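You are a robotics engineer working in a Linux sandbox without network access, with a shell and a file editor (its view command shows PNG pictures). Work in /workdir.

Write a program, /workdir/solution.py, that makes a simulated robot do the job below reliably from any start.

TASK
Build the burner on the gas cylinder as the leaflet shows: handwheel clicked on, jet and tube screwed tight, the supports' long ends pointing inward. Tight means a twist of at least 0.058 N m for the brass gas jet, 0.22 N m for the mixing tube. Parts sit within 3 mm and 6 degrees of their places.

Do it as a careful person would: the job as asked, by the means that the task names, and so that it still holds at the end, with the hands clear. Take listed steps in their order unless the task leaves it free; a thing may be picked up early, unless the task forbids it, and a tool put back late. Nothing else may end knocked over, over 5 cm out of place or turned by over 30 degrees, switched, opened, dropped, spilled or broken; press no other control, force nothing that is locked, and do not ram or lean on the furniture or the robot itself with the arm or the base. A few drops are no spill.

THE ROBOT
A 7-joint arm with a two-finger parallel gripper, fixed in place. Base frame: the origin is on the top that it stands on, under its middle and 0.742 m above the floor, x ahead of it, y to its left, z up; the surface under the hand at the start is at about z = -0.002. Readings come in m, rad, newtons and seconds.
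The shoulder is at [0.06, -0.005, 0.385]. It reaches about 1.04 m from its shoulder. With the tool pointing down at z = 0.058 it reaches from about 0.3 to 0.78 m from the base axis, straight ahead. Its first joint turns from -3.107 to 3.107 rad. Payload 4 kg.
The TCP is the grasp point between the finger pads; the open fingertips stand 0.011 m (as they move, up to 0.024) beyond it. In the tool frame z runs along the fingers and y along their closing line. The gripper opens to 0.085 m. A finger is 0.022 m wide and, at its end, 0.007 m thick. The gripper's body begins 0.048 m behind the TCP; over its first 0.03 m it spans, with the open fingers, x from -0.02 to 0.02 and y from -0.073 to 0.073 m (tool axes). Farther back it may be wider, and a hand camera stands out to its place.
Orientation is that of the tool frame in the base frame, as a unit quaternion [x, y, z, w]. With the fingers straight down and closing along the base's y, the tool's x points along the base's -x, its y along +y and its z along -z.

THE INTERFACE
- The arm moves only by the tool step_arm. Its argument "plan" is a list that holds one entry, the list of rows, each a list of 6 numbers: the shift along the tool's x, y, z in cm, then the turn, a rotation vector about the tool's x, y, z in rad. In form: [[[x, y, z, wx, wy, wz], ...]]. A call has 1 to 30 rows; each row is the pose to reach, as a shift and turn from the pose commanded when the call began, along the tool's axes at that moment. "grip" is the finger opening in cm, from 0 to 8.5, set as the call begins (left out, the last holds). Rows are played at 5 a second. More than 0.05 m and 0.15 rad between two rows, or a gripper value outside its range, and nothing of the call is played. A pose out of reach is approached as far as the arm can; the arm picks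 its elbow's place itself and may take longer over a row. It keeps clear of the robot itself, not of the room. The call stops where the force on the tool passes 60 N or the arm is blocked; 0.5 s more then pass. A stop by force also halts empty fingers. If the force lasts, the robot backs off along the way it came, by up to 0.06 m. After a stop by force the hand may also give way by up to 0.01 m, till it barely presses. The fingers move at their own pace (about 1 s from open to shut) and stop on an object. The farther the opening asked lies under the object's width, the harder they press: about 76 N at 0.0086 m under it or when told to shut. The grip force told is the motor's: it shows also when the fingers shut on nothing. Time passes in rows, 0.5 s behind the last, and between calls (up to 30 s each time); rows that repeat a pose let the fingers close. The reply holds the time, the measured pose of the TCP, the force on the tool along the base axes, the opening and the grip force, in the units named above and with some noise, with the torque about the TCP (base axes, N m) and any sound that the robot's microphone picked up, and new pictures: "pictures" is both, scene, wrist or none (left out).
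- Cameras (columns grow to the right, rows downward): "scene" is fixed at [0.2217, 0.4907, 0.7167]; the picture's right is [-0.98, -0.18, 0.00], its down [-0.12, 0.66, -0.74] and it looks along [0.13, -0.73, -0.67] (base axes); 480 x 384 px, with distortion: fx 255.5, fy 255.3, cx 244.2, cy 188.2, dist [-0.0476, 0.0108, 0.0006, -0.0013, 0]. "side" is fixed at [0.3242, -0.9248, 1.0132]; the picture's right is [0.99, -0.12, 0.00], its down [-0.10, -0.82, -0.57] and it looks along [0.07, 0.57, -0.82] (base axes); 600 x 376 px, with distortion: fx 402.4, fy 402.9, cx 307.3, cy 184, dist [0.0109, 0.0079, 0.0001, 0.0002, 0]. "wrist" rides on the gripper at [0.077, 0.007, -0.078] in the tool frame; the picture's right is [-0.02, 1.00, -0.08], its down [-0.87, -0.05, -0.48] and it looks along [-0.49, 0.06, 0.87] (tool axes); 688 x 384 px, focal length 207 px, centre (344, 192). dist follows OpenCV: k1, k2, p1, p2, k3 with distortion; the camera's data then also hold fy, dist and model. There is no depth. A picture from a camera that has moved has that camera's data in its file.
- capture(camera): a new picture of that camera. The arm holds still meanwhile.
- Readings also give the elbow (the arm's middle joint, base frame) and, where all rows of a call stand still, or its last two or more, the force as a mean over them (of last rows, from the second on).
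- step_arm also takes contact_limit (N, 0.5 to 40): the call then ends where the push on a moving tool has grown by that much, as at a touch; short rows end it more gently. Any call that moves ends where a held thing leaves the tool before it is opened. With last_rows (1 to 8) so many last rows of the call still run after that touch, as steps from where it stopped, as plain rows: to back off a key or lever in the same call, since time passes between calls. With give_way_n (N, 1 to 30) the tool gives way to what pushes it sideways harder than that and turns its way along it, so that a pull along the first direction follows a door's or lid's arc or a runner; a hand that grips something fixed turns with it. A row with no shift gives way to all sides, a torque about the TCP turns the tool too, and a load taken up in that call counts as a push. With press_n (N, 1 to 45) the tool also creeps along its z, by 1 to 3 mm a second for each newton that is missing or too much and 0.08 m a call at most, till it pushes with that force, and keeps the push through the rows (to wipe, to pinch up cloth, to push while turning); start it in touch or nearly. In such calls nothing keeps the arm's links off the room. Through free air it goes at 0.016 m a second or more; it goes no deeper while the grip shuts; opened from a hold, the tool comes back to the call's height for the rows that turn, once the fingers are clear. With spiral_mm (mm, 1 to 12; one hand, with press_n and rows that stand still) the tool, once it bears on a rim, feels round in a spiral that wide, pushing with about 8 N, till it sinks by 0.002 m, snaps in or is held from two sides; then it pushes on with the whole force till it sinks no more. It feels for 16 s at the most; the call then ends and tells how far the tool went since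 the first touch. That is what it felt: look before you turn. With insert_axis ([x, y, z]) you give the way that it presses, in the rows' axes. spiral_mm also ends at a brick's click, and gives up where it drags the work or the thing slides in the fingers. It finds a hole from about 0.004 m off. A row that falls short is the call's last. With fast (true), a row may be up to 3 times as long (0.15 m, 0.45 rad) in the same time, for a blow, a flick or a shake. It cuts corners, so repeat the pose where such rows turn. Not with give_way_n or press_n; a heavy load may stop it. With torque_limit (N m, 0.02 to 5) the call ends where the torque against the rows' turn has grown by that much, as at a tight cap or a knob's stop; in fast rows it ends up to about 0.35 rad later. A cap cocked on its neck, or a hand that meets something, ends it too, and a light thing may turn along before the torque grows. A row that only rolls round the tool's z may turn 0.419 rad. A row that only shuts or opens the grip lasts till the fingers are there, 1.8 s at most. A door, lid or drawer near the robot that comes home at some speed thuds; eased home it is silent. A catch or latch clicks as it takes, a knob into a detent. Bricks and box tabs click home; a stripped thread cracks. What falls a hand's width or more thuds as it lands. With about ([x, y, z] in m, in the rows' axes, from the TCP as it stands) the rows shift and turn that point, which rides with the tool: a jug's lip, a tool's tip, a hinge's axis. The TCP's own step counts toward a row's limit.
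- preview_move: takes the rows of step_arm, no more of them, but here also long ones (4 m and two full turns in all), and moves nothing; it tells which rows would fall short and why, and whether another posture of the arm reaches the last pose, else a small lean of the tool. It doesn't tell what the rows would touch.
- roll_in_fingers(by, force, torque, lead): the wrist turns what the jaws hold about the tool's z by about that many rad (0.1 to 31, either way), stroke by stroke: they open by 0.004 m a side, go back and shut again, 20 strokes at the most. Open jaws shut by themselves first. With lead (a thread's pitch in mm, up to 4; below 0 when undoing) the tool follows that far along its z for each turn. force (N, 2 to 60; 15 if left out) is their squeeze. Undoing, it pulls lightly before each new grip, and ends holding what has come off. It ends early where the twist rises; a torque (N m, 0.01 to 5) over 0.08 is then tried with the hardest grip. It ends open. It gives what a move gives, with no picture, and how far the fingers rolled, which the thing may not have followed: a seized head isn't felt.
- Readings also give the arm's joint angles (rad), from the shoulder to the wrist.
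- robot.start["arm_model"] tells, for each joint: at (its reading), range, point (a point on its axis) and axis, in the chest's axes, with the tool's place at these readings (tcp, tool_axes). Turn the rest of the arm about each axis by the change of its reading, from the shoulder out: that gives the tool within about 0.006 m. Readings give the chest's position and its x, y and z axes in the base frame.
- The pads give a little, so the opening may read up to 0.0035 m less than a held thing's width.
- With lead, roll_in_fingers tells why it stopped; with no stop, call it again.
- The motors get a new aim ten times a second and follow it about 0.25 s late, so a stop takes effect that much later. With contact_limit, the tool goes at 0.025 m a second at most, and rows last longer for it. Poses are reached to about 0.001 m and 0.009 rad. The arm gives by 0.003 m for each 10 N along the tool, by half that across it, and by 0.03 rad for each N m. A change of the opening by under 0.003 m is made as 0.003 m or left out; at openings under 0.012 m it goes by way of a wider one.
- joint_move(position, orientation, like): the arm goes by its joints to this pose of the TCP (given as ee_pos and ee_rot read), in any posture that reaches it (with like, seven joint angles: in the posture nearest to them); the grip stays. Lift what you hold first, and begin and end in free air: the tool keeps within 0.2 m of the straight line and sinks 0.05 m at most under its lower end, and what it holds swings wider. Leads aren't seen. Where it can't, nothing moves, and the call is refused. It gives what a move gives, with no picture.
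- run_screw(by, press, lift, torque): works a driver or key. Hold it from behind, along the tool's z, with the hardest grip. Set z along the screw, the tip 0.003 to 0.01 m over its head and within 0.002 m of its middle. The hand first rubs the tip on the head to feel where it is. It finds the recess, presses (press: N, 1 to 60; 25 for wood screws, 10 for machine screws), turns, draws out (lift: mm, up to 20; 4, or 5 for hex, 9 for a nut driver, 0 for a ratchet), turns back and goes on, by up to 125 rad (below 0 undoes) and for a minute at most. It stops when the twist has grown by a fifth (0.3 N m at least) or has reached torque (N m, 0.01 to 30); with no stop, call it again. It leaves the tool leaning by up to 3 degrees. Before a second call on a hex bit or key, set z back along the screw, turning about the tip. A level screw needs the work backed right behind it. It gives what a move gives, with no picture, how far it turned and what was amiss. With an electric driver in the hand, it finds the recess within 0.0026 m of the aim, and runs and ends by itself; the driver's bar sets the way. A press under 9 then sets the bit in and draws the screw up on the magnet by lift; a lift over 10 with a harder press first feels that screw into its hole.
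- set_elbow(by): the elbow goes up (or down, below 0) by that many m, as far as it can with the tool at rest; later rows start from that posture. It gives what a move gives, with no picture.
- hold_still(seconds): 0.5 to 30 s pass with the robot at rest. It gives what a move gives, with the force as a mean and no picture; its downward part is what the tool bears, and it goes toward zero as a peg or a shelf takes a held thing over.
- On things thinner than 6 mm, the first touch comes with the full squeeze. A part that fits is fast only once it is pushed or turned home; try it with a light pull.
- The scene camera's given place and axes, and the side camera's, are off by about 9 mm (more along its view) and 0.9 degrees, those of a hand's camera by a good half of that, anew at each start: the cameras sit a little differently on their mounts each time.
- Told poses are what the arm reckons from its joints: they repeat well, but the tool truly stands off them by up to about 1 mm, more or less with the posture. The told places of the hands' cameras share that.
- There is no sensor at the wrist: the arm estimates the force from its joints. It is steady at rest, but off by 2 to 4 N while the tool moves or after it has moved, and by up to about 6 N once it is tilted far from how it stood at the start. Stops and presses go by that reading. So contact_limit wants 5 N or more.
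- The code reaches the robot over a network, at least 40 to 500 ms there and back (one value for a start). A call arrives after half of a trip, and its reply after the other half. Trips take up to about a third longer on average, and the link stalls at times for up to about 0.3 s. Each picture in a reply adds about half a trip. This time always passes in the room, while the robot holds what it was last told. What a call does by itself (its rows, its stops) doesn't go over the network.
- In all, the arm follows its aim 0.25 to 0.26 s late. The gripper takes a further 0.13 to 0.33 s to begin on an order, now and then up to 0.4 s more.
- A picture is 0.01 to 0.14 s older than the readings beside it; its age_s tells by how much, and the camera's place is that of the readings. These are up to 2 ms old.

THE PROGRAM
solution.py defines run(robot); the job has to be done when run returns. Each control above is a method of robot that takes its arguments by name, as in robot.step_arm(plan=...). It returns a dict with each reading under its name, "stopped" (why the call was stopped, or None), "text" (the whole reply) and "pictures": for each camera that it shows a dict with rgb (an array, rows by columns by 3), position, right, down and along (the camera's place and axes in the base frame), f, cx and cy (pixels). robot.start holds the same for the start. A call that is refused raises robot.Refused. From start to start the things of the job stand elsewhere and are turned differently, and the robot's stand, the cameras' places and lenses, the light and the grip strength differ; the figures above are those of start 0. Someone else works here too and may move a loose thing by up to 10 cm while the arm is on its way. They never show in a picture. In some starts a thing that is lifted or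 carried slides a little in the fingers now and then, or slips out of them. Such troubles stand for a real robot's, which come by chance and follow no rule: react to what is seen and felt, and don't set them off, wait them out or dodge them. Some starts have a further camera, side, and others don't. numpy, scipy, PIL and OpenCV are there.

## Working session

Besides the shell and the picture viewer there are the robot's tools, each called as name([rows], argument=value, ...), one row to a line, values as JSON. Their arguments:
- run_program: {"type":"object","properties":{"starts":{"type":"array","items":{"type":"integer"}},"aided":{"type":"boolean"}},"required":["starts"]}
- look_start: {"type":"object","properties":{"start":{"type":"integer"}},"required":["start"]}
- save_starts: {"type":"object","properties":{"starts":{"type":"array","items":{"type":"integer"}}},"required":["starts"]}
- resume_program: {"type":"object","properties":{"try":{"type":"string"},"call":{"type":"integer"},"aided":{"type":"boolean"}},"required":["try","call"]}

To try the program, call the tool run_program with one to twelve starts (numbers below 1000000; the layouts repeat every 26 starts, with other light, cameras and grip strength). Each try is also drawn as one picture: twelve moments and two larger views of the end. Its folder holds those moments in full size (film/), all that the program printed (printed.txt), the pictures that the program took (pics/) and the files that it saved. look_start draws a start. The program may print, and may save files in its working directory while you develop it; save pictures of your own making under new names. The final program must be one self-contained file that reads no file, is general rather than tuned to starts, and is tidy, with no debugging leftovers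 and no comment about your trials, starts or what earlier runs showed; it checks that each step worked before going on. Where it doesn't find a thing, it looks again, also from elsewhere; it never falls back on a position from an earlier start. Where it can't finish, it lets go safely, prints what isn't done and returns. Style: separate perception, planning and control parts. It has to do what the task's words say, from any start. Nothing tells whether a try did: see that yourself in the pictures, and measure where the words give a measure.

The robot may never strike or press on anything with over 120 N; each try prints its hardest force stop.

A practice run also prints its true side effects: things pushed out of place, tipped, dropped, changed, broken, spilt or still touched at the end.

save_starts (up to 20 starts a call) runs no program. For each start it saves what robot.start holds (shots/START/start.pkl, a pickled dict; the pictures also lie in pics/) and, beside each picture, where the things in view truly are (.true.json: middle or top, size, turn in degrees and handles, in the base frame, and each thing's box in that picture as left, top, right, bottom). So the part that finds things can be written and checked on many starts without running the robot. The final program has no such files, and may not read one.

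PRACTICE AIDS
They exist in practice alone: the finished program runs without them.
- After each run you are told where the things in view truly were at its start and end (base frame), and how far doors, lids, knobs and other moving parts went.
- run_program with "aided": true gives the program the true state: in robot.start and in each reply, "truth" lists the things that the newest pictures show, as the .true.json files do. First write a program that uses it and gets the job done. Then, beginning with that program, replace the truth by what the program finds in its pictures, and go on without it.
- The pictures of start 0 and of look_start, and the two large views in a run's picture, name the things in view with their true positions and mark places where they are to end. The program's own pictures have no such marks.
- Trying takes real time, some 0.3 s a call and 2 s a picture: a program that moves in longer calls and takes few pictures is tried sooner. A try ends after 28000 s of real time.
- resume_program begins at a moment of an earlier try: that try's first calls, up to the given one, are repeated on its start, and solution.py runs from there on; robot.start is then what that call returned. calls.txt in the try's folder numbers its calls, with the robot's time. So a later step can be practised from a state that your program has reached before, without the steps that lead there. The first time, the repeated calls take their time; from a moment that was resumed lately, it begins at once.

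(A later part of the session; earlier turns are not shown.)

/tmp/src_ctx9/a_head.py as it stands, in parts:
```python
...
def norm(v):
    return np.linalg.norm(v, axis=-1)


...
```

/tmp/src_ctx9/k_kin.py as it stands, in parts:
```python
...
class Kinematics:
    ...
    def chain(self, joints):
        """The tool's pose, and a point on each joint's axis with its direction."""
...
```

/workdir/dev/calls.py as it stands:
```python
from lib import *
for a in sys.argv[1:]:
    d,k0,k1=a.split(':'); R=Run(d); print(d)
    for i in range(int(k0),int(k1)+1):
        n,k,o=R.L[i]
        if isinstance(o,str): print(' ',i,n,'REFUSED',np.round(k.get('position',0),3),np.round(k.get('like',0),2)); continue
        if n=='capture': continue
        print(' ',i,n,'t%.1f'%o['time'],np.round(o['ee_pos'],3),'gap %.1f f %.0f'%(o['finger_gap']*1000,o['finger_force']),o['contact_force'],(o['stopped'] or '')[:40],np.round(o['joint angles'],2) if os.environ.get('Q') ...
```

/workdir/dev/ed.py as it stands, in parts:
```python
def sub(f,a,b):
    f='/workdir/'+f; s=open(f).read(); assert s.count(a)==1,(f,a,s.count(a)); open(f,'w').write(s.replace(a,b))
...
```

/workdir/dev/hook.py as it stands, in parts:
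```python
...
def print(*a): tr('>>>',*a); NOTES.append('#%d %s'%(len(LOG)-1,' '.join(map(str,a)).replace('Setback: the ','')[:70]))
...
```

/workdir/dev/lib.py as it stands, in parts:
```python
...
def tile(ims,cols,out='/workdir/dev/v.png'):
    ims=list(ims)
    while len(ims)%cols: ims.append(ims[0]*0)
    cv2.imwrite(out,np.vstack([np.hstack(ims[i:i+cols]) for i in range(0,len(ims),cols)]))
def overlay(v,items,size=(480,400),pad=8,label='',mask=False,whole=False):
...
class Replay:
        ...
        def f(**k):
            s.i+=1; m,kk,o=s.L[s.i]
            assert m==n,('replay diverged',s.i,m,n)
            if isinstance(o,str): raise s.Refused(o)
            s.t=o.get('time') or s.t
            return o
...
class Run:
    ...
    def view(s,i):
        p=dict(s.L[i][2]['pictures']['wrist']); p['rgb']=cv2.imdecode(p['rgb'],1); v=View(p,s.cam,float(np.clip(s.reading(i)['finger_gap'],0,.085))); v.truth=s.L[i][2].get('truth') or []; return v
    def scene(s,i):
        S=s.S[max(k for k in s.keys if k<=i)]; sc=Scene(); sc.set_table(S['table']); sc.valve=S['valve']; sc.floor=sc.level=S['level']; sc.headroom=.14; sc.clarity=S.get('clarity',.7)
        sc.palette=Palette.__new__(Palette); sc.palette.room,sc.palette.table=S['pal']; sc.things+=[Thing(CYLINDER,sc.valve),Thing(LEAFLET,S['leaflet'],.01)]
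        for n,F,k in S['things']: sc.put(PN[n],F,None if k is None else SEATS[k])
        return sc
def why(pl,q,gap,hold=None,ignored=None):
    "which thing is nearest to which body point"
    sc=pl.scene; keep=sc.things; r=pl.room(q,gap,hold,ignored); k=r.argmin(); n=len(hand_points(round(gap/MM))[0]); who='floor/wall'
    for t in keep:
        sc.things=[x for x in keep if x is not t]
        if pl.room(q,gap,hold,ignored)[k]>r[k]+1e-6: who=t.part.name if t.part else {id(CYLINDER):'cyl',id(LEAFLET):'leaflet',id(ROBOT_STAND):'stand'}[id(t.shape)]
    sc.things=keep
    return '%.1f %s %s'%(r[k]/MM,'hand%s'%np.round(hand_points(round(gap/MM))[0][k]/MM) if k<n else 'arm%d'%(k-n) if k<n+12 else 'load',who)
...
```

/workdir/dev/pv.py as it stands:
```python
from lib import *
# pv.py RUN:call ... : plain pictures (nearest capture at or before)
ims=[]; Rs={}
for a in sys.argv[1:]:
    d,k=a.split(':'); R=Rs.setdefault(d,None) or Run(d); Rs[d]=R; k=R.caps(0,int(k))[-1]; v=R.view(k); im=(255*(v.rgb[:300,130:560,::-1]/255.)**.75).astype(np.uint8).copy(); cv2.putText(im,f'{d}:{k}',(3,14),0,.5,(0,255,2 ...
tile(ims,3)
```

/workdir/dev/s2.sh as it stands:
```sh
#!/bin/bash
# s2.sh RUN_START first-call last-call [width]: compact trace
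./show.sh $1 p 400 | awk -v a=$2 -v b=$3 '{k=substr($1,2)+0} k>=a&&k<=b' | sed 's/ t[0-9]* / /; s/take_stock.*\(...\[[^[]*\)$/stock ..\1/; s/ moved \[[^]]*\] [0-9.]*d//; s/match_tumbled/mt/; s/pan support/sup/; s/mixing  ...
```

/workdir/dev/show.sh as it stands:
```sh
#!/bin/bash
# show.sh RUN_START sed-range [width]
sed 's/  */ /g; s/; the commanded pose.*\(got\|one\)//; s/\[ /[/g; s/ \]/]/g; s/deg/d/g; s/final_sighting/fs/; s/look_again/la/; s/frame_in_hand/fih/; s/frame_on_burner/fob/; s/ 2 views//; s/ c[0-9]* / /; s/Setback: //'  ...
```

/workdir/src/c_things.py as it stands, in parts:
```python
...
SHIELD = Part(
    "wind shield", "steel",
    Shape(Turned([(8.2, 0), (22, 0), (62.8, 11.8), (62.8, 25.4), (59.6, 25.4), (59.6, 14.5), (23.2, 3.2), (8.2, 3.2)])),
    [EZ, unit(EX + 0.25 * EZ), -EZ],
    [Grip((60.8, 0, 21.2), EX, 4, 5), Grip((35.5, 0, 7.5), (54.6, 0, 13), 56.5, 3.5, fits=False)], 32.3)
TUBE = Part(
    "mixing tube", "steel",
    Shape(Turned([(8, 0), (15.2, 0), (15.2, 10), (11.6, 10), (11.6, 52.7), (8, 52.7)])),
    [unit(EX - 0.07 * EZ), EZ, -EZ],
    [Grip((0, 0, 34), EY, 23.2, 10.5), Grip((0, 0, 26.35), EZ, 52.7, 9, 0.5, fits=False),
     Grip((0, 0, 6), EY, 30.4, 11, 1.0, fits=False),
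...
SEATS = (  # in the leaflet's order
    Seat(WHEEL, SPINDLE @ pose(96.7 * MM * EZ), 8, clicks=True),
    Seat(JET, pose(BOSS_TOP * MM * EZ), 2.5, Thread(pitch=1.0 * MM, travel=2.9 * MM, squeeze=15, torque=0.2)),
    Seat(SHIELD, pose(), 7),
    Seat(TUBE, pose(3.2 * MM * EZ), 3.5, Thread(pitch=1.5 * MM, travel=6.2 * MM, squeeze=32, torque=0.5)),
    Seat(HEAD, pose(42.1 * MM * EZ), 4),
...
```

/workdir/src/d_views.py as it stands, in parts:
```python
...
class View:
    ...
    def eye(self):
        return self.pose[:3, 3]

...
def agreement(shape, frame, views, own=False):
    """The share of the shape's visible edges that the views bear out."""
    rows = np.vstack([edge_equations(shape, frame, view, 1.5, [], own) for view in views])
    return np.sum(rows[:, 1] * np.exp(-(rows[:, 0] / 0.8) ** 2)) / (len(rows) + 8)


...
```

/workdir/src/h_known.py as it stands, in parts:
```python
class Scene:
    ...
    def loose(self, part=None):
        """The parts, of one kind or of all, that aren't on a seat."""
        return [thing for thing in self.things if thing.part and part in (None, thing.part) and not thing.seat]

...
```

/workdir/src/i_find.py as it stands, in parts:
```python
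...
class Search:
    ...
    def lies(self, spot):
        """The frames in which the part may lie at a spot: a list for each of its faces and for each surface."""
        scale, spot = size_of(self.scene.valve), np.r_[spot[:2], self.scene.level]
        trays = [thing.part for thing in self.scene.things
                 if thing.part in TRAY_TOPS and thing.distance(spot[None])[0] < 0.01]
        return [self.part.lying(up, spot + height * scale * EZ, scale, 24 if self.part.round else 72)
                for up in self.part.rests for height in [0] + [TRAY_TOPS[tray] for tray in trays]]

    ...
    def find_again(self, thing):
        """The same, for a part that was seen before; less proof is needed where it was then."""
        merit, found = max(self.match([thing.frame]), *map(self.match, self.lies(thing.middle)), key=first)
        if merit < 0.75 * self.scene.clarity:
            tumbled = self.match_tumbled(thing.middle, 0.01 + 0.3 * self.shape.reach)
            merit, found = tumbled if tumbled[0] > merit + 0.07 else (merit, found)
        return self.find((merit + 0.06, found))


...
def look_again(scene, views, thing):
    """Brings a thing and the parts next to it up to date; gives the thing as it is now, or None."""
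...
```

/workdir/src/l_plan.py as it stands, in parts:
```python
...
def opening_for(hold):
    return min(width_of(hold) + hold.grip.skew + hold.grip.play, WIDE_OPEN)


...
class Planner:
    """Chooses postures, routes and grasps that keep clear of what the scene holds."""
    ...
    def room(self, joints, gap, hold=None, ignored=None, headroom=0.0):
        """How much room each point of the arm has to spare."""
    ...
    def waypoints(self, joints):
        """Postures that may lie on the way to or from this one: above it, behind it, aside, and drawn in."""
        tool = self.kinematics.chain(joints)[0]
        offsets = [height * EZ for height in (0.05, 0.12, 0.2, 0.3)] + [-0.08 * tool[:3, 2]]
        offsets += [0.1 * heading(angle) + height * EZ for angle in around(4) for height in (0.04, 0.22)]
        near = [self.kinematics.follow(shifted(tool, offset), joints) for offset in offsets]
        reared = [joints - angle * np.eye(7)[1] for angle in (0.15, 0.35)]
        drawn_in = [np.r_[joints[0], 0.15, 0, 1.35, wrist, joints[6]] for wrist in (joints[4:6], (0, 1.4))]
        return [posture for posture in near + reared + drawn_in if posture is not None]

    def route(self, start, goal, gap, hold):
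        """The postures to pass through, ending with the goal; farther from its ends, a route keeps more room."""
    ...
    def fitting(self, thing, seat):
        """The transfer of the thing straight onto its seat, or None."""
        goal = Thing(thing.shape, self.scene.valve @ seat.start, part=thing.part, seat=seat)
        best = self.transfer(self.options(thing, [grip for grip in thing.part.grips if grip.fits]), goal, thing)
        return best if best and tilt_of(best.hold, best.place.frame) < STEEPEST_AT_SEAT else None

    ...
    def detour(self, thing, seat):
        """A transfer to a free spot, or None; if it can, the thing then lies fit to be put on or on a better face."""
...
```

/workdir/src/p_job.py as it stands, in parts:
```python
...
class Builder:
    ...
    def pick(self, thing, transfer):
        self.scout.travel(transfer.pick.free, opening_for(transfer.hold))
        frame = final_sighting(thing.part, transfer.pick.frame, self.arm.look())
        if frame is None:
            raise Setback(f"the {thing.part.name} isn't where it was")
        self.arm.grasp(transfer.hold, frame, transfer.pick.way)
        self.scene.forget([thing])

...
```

run_program(starts=[116,117,118,119,120,121,122,123,124,125,126,127], aided=false)

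```text
start 116: the program ran to its end; ended at 1449 s after 445 calls; force stops 0; side effects: none; picture: runs/030_start116/film.png
truly, at the start (base frame, m): wind shield middle [0.574, 0.419, 0.011], turned 13.0 degrees; brass burner head middle [0.933, 0.173, 0.012], turned -144.0 degrees; black burner cap middle [0.897, 0.059, 0.007], turned -127.0 degrees; pan support middle [0.294, 0.017, 0.062], turned 23.0 degrees; pan support middle [0.273, 0.068, 0.062], turned 23.0 degrees; pan support middle [0.251, 0.119, 0.062], turned 23.0 degrees; red handwheel middle [0.709, -0.001, 0.025], turned 153.0 degrees; brass gas jet middle [0.84, 0.279, 0.005], turned 151.0 degrees; mixing tube middle [0.638, 0.042, 0.023], turned 137.0 degrees
truly, at the end (base frame, m): wind shield middle [0.505, 0.19, 0.187], turned 3.0 degrees; brass burner head middle [0.504, 0.19, 0.228], turned -21.0 degrees; black burner cap middle [0.504, 0.19, 0.244], turned 14.0 degrees; pan support middle [0.555, 0.147, 0.212], turned -40.0 degrees; pan support middle [0.443, 0.167, 0.212], turned -160.0 degrees; pan support middle [0.516, 0.255, 0.212], turned 80.0 degrees; red handwheel middle [0.487, 0.087, 0.154], turned -10.0 degrees; brass gas jet middle [0.505, 0.19, 0.198], turned 33.0 degrees; mixing tube middle [0.505, 0.19, 0.203], turned -138.0 degrees
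t1449 c422 #185 mixing tube isn't in the fingers.; #444 The burner is built. 2

start 117: the program ran to its end; ended at 1132 s after 388 calls; force stops 0; side effects: none; picture: runs/030_start117/film.png
truly, at the start (base frame, m): wind shield middle [0.291, 0.738, 0.01], turned -94.0 degrees; brass burner head middle [0.269, 0.591, 0.011], turned -136.0 degrees; black burner cap middle [0.516, 0.706, 0.005], turned 153.0 degrees; pan support middle [0.312, 0.133, 0.065], turned 53.0 degrees; pan support middle [0.264, 0.169, 0.065], turned 53.0 degrees; pan support middle [0.215, 0.205, 0.065], turned 53.0 degrees; red handwheel middle [0.536, 0.474, 0.025], turned -137.0 degrees; brass gas jet middle [0.105, 0.464, 0.004], turned -134.0 degrees; mixing tube middle [0.407, 0.331, 0.011], turned 1.0 degrees
truly, at the end (base frame, m): wind shield middle [0.273, 0.419, 0.199], turned -41.0 degrees; brass burner head middle [0.272, 0.418, 0.244], turned -157.0 degrees; black burner cap middle [0.272, 0.418, 0.261], turned -92.0 degrees; pan support middle [0.265, 0.347, 0.227], turned -96.0 degrees; pan support middle [0.337, 0.447, 0.227], turned 24.0 degrees; pan support middle [0.215, 0.459, 0.227], turned 144.0 degrees; red handwheel middle [0.363, 0.352, 0.164], turned 54.0 degrees; brass gas jet middle [0.273, 0.418, 0.212], turned 40.0 degrees; mixing tube middle [0.273, 0.418, 0.217], turned 103.0 degrees
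t1132 c238 #145 mixing tube isn't where it was.; #261 burner cap isn't in the fingers.; #387 The burner is built. 3

start 118: the program ran to its end; ended at 1088 s after 371 calls; force stops 0; side effects: none; picture: runs/030_start118/film.png
truly, at the start (base frame, m): wind shield middle [0.405, 0.426, 0.008], turned 78.0 degrees; brass burner head middle [0.639, 0.359, 0.009], turned 21.0 degrees; black burner cap middle [0.478, 0.175, 0.003], turned -20.0 degrees; pan support middle [0.04, 0.252, 0.062], turned -15.0 degrees; pan support middle [0.055, 0.309, 0.062], turned -15.0 degrees; pan support middle [0.071, 0.366, 0.062], turned -15.0 degrees; red handwheel middle [0.445, 0.014, 0.023], turned 147.0 degrees; mixing tube middle [0.546, 0.015, 0.009], turned -29.0 degrees
truly, at the end (base frame, m): wind shield middle [0.304, 0.237, 0.195], turned 112.0 degrees; brass burner head middle [0.304, 0.237, 0.239], turned 40.0 degrees; black burner cap middle [0.304, 0.238, 0.255], turned -1.0 degrees; pan support middle [0.317, 0.305, 0.222], turned 79.0 degrees; pan support middle [0.357, 0.19, 0.222], turned -41.0 degrees; pan support middle [0.237, 0.214, 0.222], turned -161.0 degrees; red handwheel middle [0.283, 0.128, 0.16], turned -11.0 degrees; mixing tube middle [0.303, 0.237, 0.212], turned 165.0 degrees
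t1088 c229 #369 The burner is built. 1

start 119: the program ran to its end; ended at 1065 s after 379 calls; force stops 0; side effects: none; picture: runs/030_start119/film.png
truly, at the start (base frame, m): wind shield middle [0.701, -0.172, 0.004], turned -66.0 degrees; brass burner head middle [0.82, -0.539, 0.005], turned 121.0 degrees; black burner cap middle [0.796, -0.251, 0.0], turned 143.0 degrees; pan support middle [0.378, -0.033, 0.057], turned -68.0 degrees; pan support middle [0.431, -0.011, 0.057], turned -68.0 degrees; pan support middle [0.484, 0.01, 0.057], turned -68.0 degrees; red handwheel middle [0.554, -0.481, 0.018], turned 140.0 degrees; brass gas jet middle [0.721, -0.501, -0.002], turned 40.0 degrees; mixing tube middle [0.671, -0.352, 0.005], turned 9.0 degrees
truly, at the end (base frame, m): wind shield middle [0.544, -0.214, 0.185], turned -111.0 degrees; brass burner head middle [0.544, -0.214, 0.228], turned -151.0 degrees; black burner cap middle [0.544, -0.214, 0.244], turned 141.0 degrees; pan support middle [0.479, -0.195, 0.211], turned 163.0 degrees; pan support middle [0.594, -0.168, 0.211], turned 43.0 degrees; pan support middle [0.559, -0.28, 0.211], turned -77.0 degrees; red handwheel middle [0.466, -0.287, 0.152], turned -47.0 degrees; brass gas jet middle [0.544, -0.214, 0.197], turned -55.0 degrees; mixing tube middle [0.544, -0.214, 0.202], turned -77.0 degrees
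t1065 c167 #67 gas jet isn't where it was.; #378 The burner is built. 2

start 120: the program ran to its end; ended at 1084 s after 382 calls; force stops 0; side effects: none; picture: runs/030_start120/film.png
truly, at the start (base frame, m): wind shield middle [0.474, -0.256, 0.01], turned -13.0 degrees; brass burner head middle [0.462, -0.58, 0.011], turned -113.0 degrees; black burner cap middle [0.341, -0.743, 0.006], turned 24.0 degrees; pan support middle [0.192, -0.266, 0.063], turned -68.0 degrees; pan support middle [0.246, -0.244, 0.063], turned -68.0 degrees; pan support middle [0.3, -0.222, 0.063], turned -68.0 degrees; red handwheel middle [0.206, -0.692, 0.025], turned 114.0 degrees; brass gas jet middle [0.545, -0.572, 0.004], turned -36.0 degrees; mixing tube middle [0.431, -0.494, 0.011], turned -137.0 degrees
truly, at the end (base frame, m): wind shield middle [0.312, -0.385, 0.194], turned -76.0 degrees; brass burner head middle [0.313, -0.386, 0.238], turned -116.0 degrees; black burner cap middle [0.313, -0.385, 0.254], turned 36.0 degrees; pan support middle [0.38, -0.372, 0.221], turned 11.0 degrees; pan support middle [0.29, -0.451, 0.221], turned -109.0 degrees; pan support middle [0.267, -0.334, 0.221], turned 131.0 degrees; red handwheel middle [0.206, -0.406, 0.16], turned -79.0 degrees; brass gas jet middle [0.313, -0.385, 0.206], turned -64.0 degrees; mixing tube middle [0.313, -0.385, 0.211], turned -19.0 degrees
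t1084 c173 #381 The burner is built. 1

start 121: the program ran to its end; ended at 1234 s after 355 calls; force stops 0; side effects: none; picture: runs/030_start121/film.png
truly, at the start (base frame, m): wind shield middle [0.596, 0.051, 0.003], turned 161.0 degrees; brass burner head middle [0.644, -0.156, 0.004], turned 166.0 degrees; black burner cap middle [0.619, 0.253, -0.001], turned -96.0 degrees; pan support middle [0.174, 0.231, 0.055], turned -31.0 degrees; pan support middle [0.203, 0.28, 0.055], turned -31.0 degrees; pan support middle [0.232, 0.328, 0.055], turned -31.0 degrees; red handwheel middle [0.473, -0.12, 0.017], turned 148.0 degrees; brass gas jet middle [0.238, 0.02, -0.002], turned 33.0 degrees; mixing tube middle [0.781, 0.023, 0.004], turned 94.0 degrees; parts board middle [0.43, -0.094, 0.003], turned -32.0 degrees
truly, at the end (base frame, m): wind shield middle [0.407, 0.131, 0.181], turned -113.0 degrees; brass burner head middle [0.408, 0.131, 0.223], turned -166.0 degrees; black burner cap middle [0.408, 0.131, 0.239], turned -113.0 degrees; pan support middle [0.341, 0.133, 0.207], turned 178.0 degrees; pan support middle [0.443, 0.187, 0.207], turned 58.0 degrees; pan support middle [0.439, 0.072, 0.207], turned -62.0 degrees; red handwheel middle [0.352, 0.041, 0.148], turned -32.0 degrees; brass gas jet middle [0.408, 0.131, 0.193], turned -153.0 degrees; mixing tube middle [0.408, 0.131, 0.198], turned -23.0 degrees; parts board middle [0.43, -0.094, 0.003], turned -32.0 degrees
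t1234 c192 #114 wind shield isn't where it was.; #354 The burner is built. 2

start 122: the program ran to its end; ended at 1627 s after 486 calls; force stops 0; side effects: none; picture: runs/030_start122/film.png
truly, at the start (base frame, m): wind shield middle [0.797, -0.355, 0.007], turned 82.0 degrees; brass burner head middle [0.547, -0.493, 0.008], turned -140.0 degrees; black burner cap middle [0.586, -0.188, 0.003], turned 151.0 degrees; pan support middle [0.245, 0.049, 0.06], turned -73.0 degrees; pan support middle [0.3, 0.066, 0.06], turned -73.0 degrees; pan support middle [0.355, 0.082, 0.06], turned -73.0 degrees; red handwheel middle [0.451, -0.515, 0.022], turned 136.0 degrees; mixing tube middle [0.247, -0.237, 0.008], turned 166.0 degrees
truly, at the end (base frame, m): wind shield middle [0.417, -0.208, 0.189], turned -171.0 degrees; brass burner head middle [0.418, -0.209, 0.232], turned -121.0 degrees; black burner cap middle [0.418, -0.208, 0.248], turned 140.0 degrees; pan support middle [0.356, -0.179, 0.215], turned 155.0 degrees; pan support middle [0.473, -0.17, 0.215], turned 35.0 degrees; pan support middle [0.423, -0.276, 0.215], turned -85.0 degrees; red handwheel middle [0.329, -0.27, 0.155], turned -55.0 degrees; mixing tube middle [0.418, -0.209, 0.205], turned 82.0 degrees
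t1627 c484 #147 wind shield isn't in the fingers.; #207 Setback: there is no clear way for the arm.; #215 Setback: there is no clear way for the arm.; #485 The burner is built. 5

start 123: the program ran to its end; ended at 1151 s after 381 calls; force stops 0; side effects: none; picture: runs/030_start123/film.png
truly, at the start (base frame, m): wind shield middle [0.168, 0.727, 0.005], turned -114.0 degrees; brass burner head middle [0.375, 0.393, 0.006], turned 33.0 degrees; black burner cap middle [0.423, 0.772, 0.001], turned -62.0 degrees; pan support middle [0.005, 0.26, 0.056], turned 16.0 degrees; pan support middle [-0.01, 0.314, 0.056], turned 16.0 degrees; pan support middle [-0.026, 0.368, 0.057], turned 17.0 degrees; red handwheel middle [0.425, 0.596, 0.019], turned -122.0 degrees; brass gas jet middle [0.29, 0.458, -0.001], turned 154.0 degrees; mixing tube middle [0.314, 0.585, 0.006], turned -154.0 degrees
truly, at the end (base frame, m): wind shield middle [0.153, 0.5, 0.182], turned -110.0 degrees; brass burner head middle [0.153, 0.5, 0.224], turned 82.0 degrees; black burner cap middle [0.153, 0.5, 0.24], turned 62.0 degrees; pan support middle [0.124, 0.44, 0.208], turned -116.0 degrees; pan support middle [0.116, 0.555, 0.208], turned 124.0 degrees; pan support middle [0.22, 0.504, 0.208], turned 4.0 degrees; red handwheel middle [0.212, 0.413, 0.15], turned 34.0 degrees; brass gas jet middle [0.153, 0.5, 0.194], turned 4.0 degrees; mixing tube middle [0.153, 0.5, 0.199], turned -103.0 degrees
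t1150 c222 #379 The burner is built. 1

start 124: the program ran to its end; ended at 1050 s after 373 calls; force stops 0; side effects: none; picture: runs/030_start124/film.png
truly, at the start (base frame, m): wind shield middle [0.779, -0.409, 0.01], turned -136.0 degrees; brass burner head middle [0.676, 0.012, 0.011], turned -128.0 degrees; black burner cap middle [0.903, -0.244, 0.006], turned 55.0 degrees; pan support middle [0.292, -0.02, 0.063], turned -13.0 degrees; pan support middle [0.305, 0.036, 0.062], turned -13.0 degrees; pan support middle [0.317, 0.091, 0.062], turned -13.0 degrees; red handwheel middle [0.55, -0.313, 0.025], turned 140.0 degrees; brass gas jet middle [0.784, -0.06, 0.005], turned 80.0 degrees; mixing tube middle [0.605, -0.152, 0.011], turned 98.0 degrees; parts board middle [0.511, -0.281, 0.01], turned -40.0 degrees; slotted block middle [0.314, 0.034, 0.017], turned -13.0 degrees
truly, at the end (base frame, m): wind shield middle [0.543, -0.032, 0.19], turned -102.0 degrees; brass burner head middle [0.543, -0.032, 0.233], turned -137.0 degrees; black burner cap middle [0.542, -0.032, 0.248], turned -44.0 degrees; pan support middle [0.585, 0.021, 0.216], turned 51.0 degrees; pan support middle [0.567, -0.095, 0.216], turned -69.0 degrees; pan support middle [0.475, -0.022, 0.216], turned 171.0 degrees; red handwheel middle [0.476, -0.115, 0.157], turned -39.0 degrees; brass gas jet middle [0.542, -0.032, 0.202], turned -11.0 degrees; mixing tube middle [0.542, -0.032, 0.207], turned -162.0 degrees; parts board middle [0.511, -0.281, 0.01], turned -40.0 degrees; slotted block middle [0.314, 0.034, 0.017], turned -13.0 degrees
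t1050 c183 #372 The burner is built. 1

start 125: the program ran to its end; ended at 1206 s after 391 calls; force stops 0; side effects: none; picture: runs/030_start125/film.png
truly, at the start (base frame, m): wind shield middle [0.677, -0.036, 0.007], turned -105.0 degrees; brass burner head middle [0.473, -0.216, 0.008], turned -128.0 degrees; black burner cap middle [0.515, 0.098, 0.003], turned 72.0 degrees; pan support middle [0.184, 0.379, 0.059], turned -90.0 degrees; pan support middle [0.241, 0.379, 0.059], turned -90.0 degrees; pan support middle [0.298, 0.379, 0.059], turned -90.0 degrees; red handwheel middle [0.487, -0.084, 0.021], turned 155.0 degrees; brass gas jet middle [0.187, 0.233, 0.001], turned -103.0 degrees; mixing tube middle [0.546, -0.264, 0.008], turned -4.0 degrees
truly, at the end (base frame, m): wind shield middle [0.307, 0.125, 0.187], turned -164.0 degrees; brass burner head middle [0.307, 0.124, 0.23], turned -79.0 degrees; black burner cap middle [0.308, 0.124, 0.246], turned 78.0 degrees; pan support middle [0.363, 0.162, 0.213], turned 34.0 degrees; pan support middle [0.313, 0.055, 0.214], turned -86.0 degrees; pan support middle [0.246, 0.153, 0.213], turned 154.0 degrees; red handwheel middle [0.219, 0.063, 0.154], turned -56.0 degrees; brass gas jet middle [0.307, 0.124, 0.199], turned 54.0 degrees; mixing tube middle [0.307, 0.124, 0.204], turned -122.0 degrees
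t1206 c226 #140 wind shield isn't where it was.; #390 The burner is built. 2

start 126: the program ran to its end; ended at 1102 s after 339 calls; force stops 0; side effects: none; picture: runs/030_start126/film.png
truly, at the start (base frame, m): wind shield middle [0.15, -0.29, 0.003], turned 131.0 degrees; brass burner head middle [0.167, 0.074, 0.004], turned -99.0 degrees; black burner cap middle [0.352, -0.193, -0.001], turned 66.0 degrees; pan support middle [0.589, -0.583, 0.058], turned 57.0 degrees; pan support middle [0.539, -0.55, 0.058], turned 57.0 degrees; pan support middle [0.489, -0.517, 0.058], turned 57.0 degrees; red handwheel middle [0.417, -0.052, 0.018], turned -59.0 degrees; brass gas jet middle [0.465, 0.028, -0.003], turned -164.0 degrees; mixing tube middle [0.413, 0.048, 0.004], turned 27.0 degrees; parts board middle [0.445, -0.095, 0.003], turned 121.0 degrees
truly, at the end (base frame, m): wind shield middle [0.354, -0.328, 0.192], turned 119.0 degrees; brass burner head middle [0.355, -0.328, 0.237], turned -124.0 degrees; black burner cap middle [0.354, -0.329, 0.254], turned -48.0 degrees; pan support middle [0.396, -0.386, 0.22], turned -55.0 degrees; pan support middle [0.285, -0.335, 0.22], turned -175.0 degrees; pan support middle [0.385, -0.264, 0.22], turned 65.0 degrees; red handwheel middle [0.467, -0.319, 0.157], turned 95.0 degrees; brass gas jet middle [0.355, -0.328, 0.204], turned 92.0 degrees; mixing tube middle [0.355, -0.328, 0.21], turned -26.0 degrees; parts board middle [0.445, -0.095, 0.003], turned 121.0 degrees
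t1102 c163 #338 The burner is built. 1

start 127: the program ran to its end; ended at 1038 s after 346 calls; force stops 0; side effects: none; picture: runs/030_start127/film.png
truly, at the start (base frame, m): wind shield middle [0.553, -0.426, 0.004], turned -66.0 degrees; brass burner head middle [0.27, -0.729, 0.005], turned -65.0 degrees; black burner cap middle [0.58, -0.584, 0.0], turned -62.0 degrees; pan support middle [0.207, -0.164, 0.058], turned -67.0 degrees; pan support middle [0.261, -0.141, 0.058], turned -67.0 degrees; pan support middle [0.314, -0.117, 0.058], turned -67.0 degrees; red handwheel middle [0.399, -0.628, 0.019], turned 94.0 degrees; brass gas jet middle [0.115, -0.334, -0.002], turned -14.0 degrees; mixing tube middle [0.166, -0.489, 0.005], turned 69.0 degrees; parts board middle [0.388, -0.576, 0.004], turned -83.0 degrees
truly, at the end (base frame, m): wind shield middle [0.32, -0.409, 0.189], turned -90.0 degrees; brass burner head middle [0.32, -0.408, 0.233], turned -43.0 degrees; black burner cap middle [0.32, -0.408, 0.249], turned -71.0 degrees; pan support middle [0.278, -0.352, 0.216], turned 127.0 degrees; pan support middle [0.389, -0.4, 0.216], turned 7.0 degrees; pan support middle [0.293, -0.472, 0.216], turned -113.0 degrees; red handwheel middle [0.211, -0.421, 0.155], turned -83.0 degrees; brass gas jet middle [0.32, -0.408, 0.201], turned 58.0 degrees; mixing tube middle [0.32, -0.408, 0.206], turned 33.0 degrees; parts board middle [0.388, -0.577, 0.004], turned -83.0 degrees
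t1038 c186 #345 The burner is built. 1
```

```bash
cd /workdir/dev; cp ../solution.py /tmp/solution_030.py; cp -r ../src /tmp/src_030; ./s2.sh 030_122 138 262 170; for a in 117:140:156 119:62:78 121:110:124 125:135:150; do IFS=: read s a b <<< $a; echo == $s; ./s2.sh 030_$s $a $b 150; done
```

```text
#139 la shield ag 0.75 at [0.797 -0.355 0.007]
#139 pick shield grip 0 0.2 0.3 [18, 18]
#142 fs ag 0.75 [0. -0.3 -0.1] 0.0d
#147 joint_move the held thing left the tool [0.0, 0.6, 2.1]
#147 >>> shield isn't in the fingers.
#175 stock ..tub[0.25 -0.24]
#180 la shield ag 0.79 at [0.772 -0.378 0.007]
#180 pick shield grip 0 0.3 0.4 [18, 18]
#183 fs ag 0.82 [0.5 -0.1 -0.] 0.0d
#190 fih gap 4.9 ag 0.20>0.69 [3.1 0.6 -1.4] 1.3d was
#193 insert True at [0.2 -0.1 0.1] 0.4d F [1.6, -1.7, 5.0]
#200 fob shield ag 0.79 [-0.1 0.9 -0.2] 0.2d
#200 do_step ===== shield
#206 mt tube r0.02 z0.01 merit 0.32/0.70 at [0.255 -0.236 0.023]
#206 la tube ag 0.43 at [0.247 -0.237 0.008]
#206 pick tube grip 0 2.0 0.5 [13, 13]
#207 >>> there is no clear way for the arm.
#214 mt tube r0.02 z0.01 merit 0.33/0.70 at [0.246 -0.231 0.017]
#214 la tube ag 0.43 at [0.247 -0.237 0.008]
#214 pick tube grip 0 2.1 0.8 [13, 13]
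#215 >>> there is no clear way for the arm.
#223 mt tube r0.02 z0.01 merit 0.32/0.70 at [0.251 -0.226 0.008]
#223 la tube ag 0.48 at [0.248 -0.236 0.008]
#223 pick tube grip 0 2.0 1.7 [14, 14]
#231 fs ag 0.52 [-0.2 0.2 -0.] 0.0d
#236 joint_move the held thing left the tool [0.3, -1.7, -1.2]
#236 >>> tube isn't in the fingers.
== 117
#145 fs NONE
#145 >>> tube isn't where it was.
#156 mt tube r0.02 z0.01 merit 0.06/0.71 at [0.416 0.336 0.029]
#156 la tube ag 0.35 at [0.431 0.235 0.014]
== 119
#64 mt jet r0.01 z-0.00 merit 0.10/0.74 at [0.736 -0.5 0.]
#64 la jet ag 0.38 at [0.747 -0.493 -0.001]
#64 pick jet grip 0 1.6 0.9 [27, 27]
#67 fs NONE
#67 >>> jet isn't where it was.
#73 mt jet r0.01 z-0.00 merit 0.07/0.74 at [0.734 -0.492 0.]
#73 la jet ag 0.62 at [0.789 -0.481 -0.001]
#73 pick jet grip 3 2.8 2.5 [36, 36]
#78 fs ag 0.61 [0.1 -0.2 0.4] 0.0d
== 121
#111 la shield ag 0.85 at [0.596 0.051 0.004]
#111 pick shield grip 0 0.1 0.0 [0, 0]
#114 fs NONE
#114 >>> shield isn't where it was.
#120 la shield ag 0.45 at [0.603 -0.004 0.004]
#120 pick shield grip 0 0.1 0.1 [4, 0]
#123 fs ag 0.48 [2.1 -1.4 -1.6] 0.0d
== 125
#137 la shield ag 0.74 at [0.678 -0.036 0.007]
#137 pick shield grip 0 0.1 0.1 [0, 0]
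#140 fs NONE
#140 >>> shield isn't where it was.
#146 mt shield r0.03 z0.01 merit 0.08/0.70 at [0.665 -0.064 0.014]
#146 la shield ag 0.79 at [0.669 -0.133 0.007]
#150 la shield ag 0.75 at [0.669 -0.133 0.007]
#150 pick shield grip 0 0.1 0.2 [0, 0]
```

View /workdir/runs/030_start122/film.png

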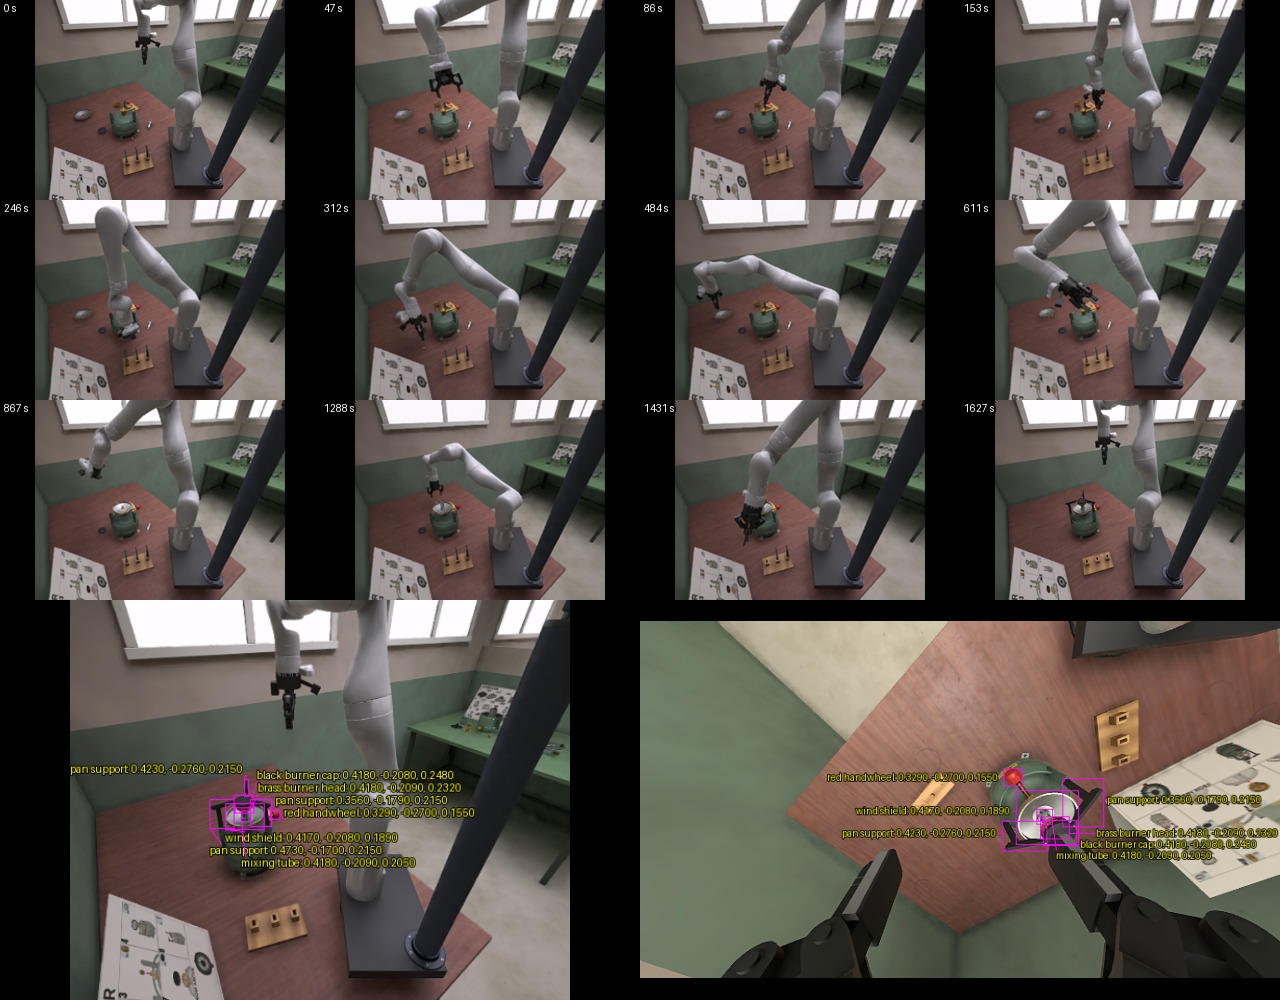

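```bash
cd /workdir/dev; ./s2.sh 030_121 114 140 150; ./s2.sh 030_117 145 200 150; cat > t80.py <<'E'
from lib import *
R=Run('030_122'); sc=R.scene(206); pl=Planner(R.kin,sc)
th=sc.loose(TUBE)[0]; tf=pl.fitting(th,SEATS[3]) or pl.detour(th,SEATS[3]); g=opening_for(tf.hold)
q=R.q(207); print(q,why(pl,q,g),R.kin.chain(q)[0][:3,3]); goal=tf.pick.free; print(goal,why(pl,goal,g),R.kin.chain(goal)[0][:3,3])
for w in pl.waypoints(goal): print(why(pl,w,g),R.kin.chain(w)[0][:3,3],w,min(pl.room(x,g).min() for x in np.linspace(w,goal,12)))
try: print(pl.route(q,goal,g,None))
except Setback as e: print(e)
E
python t80.py; python pv.py 030_121:117 030_121:120 030_121:123; python calls.py 030_121:113:124
```

```text
#114 fs NONE
#114 >>> shield isn't where it was.
#120 la shield ag 0.45 at [0.603 -0.004 0.004]
#120 pick shield grip 0 0.1 0.1 [4, 0]
#123 fs ag 0.48 [2.1 -1.4 -1.6] 0.0d
#130 fih gap 3.2 ag 0.38>0.80 [0.2 0.6 0.6] 3.7d was
#136 insert True at [-0.2 0.1 -0.4] 0.2d F [0.4, -1.3, 3.7]
#145 fs NONE
#145 >>> tube isn't where it was.
#156 mt tube r0.02 z0.01 merit 0.06/0.71 at [0.416 0.336 0.029]
#156 la tube ag 0.35 at [0.431 0.235 0.014]
#162 la tube ag 0.42 at [0.428 0.237 0.012]
#162 pick tube grip 0 0.7 1.1 [12, 14]
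#165 fs ag 0.48 [0.2 0.4 -0.4] 0.0d
#182 mt tube r0.02 z0.01 merit 0.37/0.71 at [0.061 0.605 0.017]
#182 la tube ag 0.44 at [0.059 0.608 0.012]
#182 pick tube grip 0 2.6 1.3 [58, 36]
#188 fs ag 0.39 [0.4 -0.4 -0.2] 0.0d
#197 fih gap 23.7 ag 0.51>0.52 [-0.1 0. 0.2] 0.1d was
[-1.068  0.74   0.035  2.016 -0.265  0.682 -1.817] 23.7 hand[-53.  16. -79.] handwheel [ 0.247 -0.262  0.109]
[-0.619  0.775  0.     2.491 -0.799 -0.296  2.737] 5.7 hand[ 14.  64. -55.] cyl [ 0.253 -0.215  0.072]
-3.8 hand[-14.  52. -19.] handwheel [ 0.288 -0.24   0.117] [-0.619  0.625  0.     2.491 -0.799 -0.296  2.737] -0.003756170365308638
-3.6 hand[ 11. -18.  23.] handwheel [ 0.326 -0.267  0.187] [-0.619  0.425  0.     2.491 -0.799 -0.296  2.737] -0.006532905317793268
66.1 load stand [ 0.567 -0.439  0.907] [-0.619  0.15   0.     1.35  -0.799 -0.296  2.737] -0.010468984856587564
66.1 load stand [ 0.428 -0.26   0.523] [-0.619  0.15   0.     1.35   0.     1.4    2.737] -0.03702720940249971
there is no clear way for the arm
030_121
  113 joint_move t369.6 [ 0.596 -0.008  0.081] gap 18.0 f 0 [1.1, 0.3, 2.4]  
  115 hold_still t371.9 [ 0.596 -0.008  0.081] gap 18.0 f 0 [1.6, 0.0, 1.9]  
  116 joint_move t373.3 [0.605 0.04  0.143] gap 18.0 f 0 [0.2, -0.5, 0.8]  
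  117 step_arm t375.4 [0.605 0.039 0.142] gap 85.3 f 0 [0.2, 0.0, 1.2]  
  119 joint_move t378.1 [0.586 0.088 0.138] gap 85.3 f 0 [-2.1, 1.1, -1.4]  
  121 step_arm t382.9 [0.586 0.088 0.138] gap 18.3 f 0 [-1.7, 1.1, -1.3]  
  122 joint_move t385.9 [ 0.579 -0.056  0.084] gap 18.3 f 0 [0.8, 1.0, 1.3]  
  124 step_arm t388.3 [ 0.578 -0.056  0.04 ] gap 18.3 f 0 [0.6, -1.2, 3.7]  
```

```bash
cd /workdir/dev; cat pv.py; cat > t82.py <<'E'
from lib import *
R=Run('030_121'); sc=R.scene(120); th=sc.loose(SHIELD)[0]; print(th.frame, sc.level)
tile([overlay(R.view(i),[(SHIELD.shape,th.frame)],(500,400),pad=60,mask=True) for i in (118,120,123)],3)
E
python t82.py
```

```text
from lib import *
# pv.py RUN:call ... : plain pictures (nearest capture at or before)
ims=[]; Rs={}
for a in sys.argv[1:]:
    d,k=a.split(':'); R=Rs.setdefault(d,None) or Run(d); Rs[d]=R; k=R.caps(0,int(k))[-1]; v=R.view(k); im=(255*(v.rgb[:300,130:560,::-1]/255.)**.75).astype(np.uint8).copy(); cv2.putText(im,f'{d}:{k}',(3,14),0,.5,(0,255,255)); ims.append(im)
tile(ims,3)
[[ 0.968 -0.001  0.07   0.602]
 [ 0.002  0.971 -0.006 -0.004]
 [-0.07   0.006  0.968 -0.008]
 [ 0.     0.     0.     1.   ]] -0.009398501413927979
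```

View /workdir/dev/v.png

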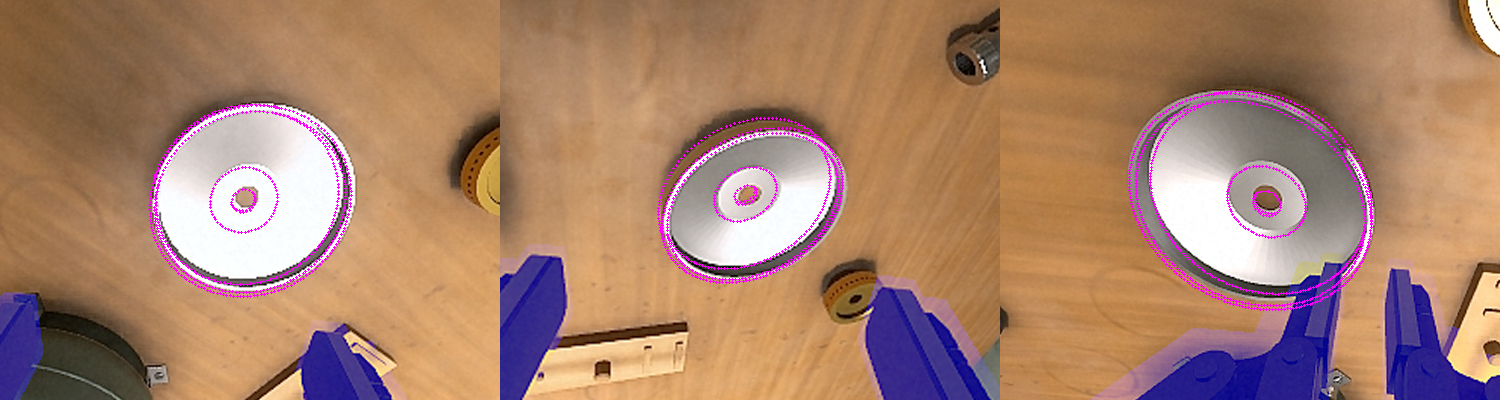

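```bash
cd /workdir/dev; python - <<'E'
from ed import *
sub('src/i_find.py','''        if merit < 0.75 * self.scene.clarity:
            tumbled''','''        if found and norm(found.middle - thing.middle) > 0.3 * self.shape.reach:
            merit, found = max((merit, found), *map(self.match, self.lies(found.middle)), key=first)
        if merit < 0.75 * self.scene.clarity:
            tumbled''')
sub('src/l_plan.py','''        reared = [joints - angle * np.eye(7)[1] for angle in (0.15, 0.35)]
''','''        reared = [joints + np.r_[turn, -lift, np.zeros(5)] for lift in (0.15, 0.35) for turn in (0, 0.3, -0.3)]
''')
E
python t80.py | tail -3; cat > t82.py <<'E'
from lib import *
R=Run('030_121'); sc=R.scene(114); th=sc.loose(SHIELD)[0]; V=[R.view(i) for i in (118,120)]; f=look_again(sc,V,th); print(f.middle,f.frame[2],agreement(f.shape,f.frame,V))
E
python t82.py; grep -il crack ../runs/*/trace.txt | head; grep -h "roll_in" ../runs/030_start11[68]/trace.txt | cut -c1-220
```

```text
66.1 load stand [ 0.567 -0.439  0.907] [-0.619  0.15   0.     1.35  -0.799 -0.296  2.737] -0.010468984856587564
66.1 load stand [ 0.428 -0.26   0.523] [-0.619  0.15   0.     1.35   0.     1.4    2.737] -0.03702720940249971
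[array([-0.921,  0.551,  0.035,  2.279, -0.358,  0.598, -1.867]), array([-0.919,  0.625,  0.   ,  2.491, -0.799, -0.296,  2.737]), array([-0.619,  0.775,  0.   ,  2.491, -0.799, -0.296,  2.737])]
[ 0.605 -0.006  0.004] [ 0.     0.     0.971 -0.009] 0.8639370222370711
#119 t415 c150     roll_in_fingers fingers rolled: 16.633 | strokes: 7 | stopped: the twist at the wrist rose to the torque asked for [-0.1, 1.0, 0.1]
#250 t842 c265     roll_in_fingers fingers rolled: 17.977 | strokes: 6 [-0.2, 0.3, 0.4]
#251 t910 c265     roll_in_fingers fingers rolled: 10.437 | strokes: 6 | stopped: the twist at the wrist rose to the torque asked for [0.7, 1.4, -1.1]
#121 t404 c89     roll_in_fingers fingers rolled: 17.977 | strokes: 6 [-1.4, -0.7, 1.4]
#122 t430 c89     roll_in_fingers fingers rolled: 2.059 | strokes: 3 | stopped: the twist at the wrist rose to the torque asked for [-0.7, -1.2, 1.4]
#208 t664 c107     roll_in_fingers fingers rolled: 17.977 | strokes: 6 [-0.4, -0.8, 2.6]
#209 t720 c108     roll_in_fingers fingers rolled: 8.604 | strokes: 5 | stopped: the twist at the wrist rose to the torque asked for [1.0, -0.5, 2.5]
```

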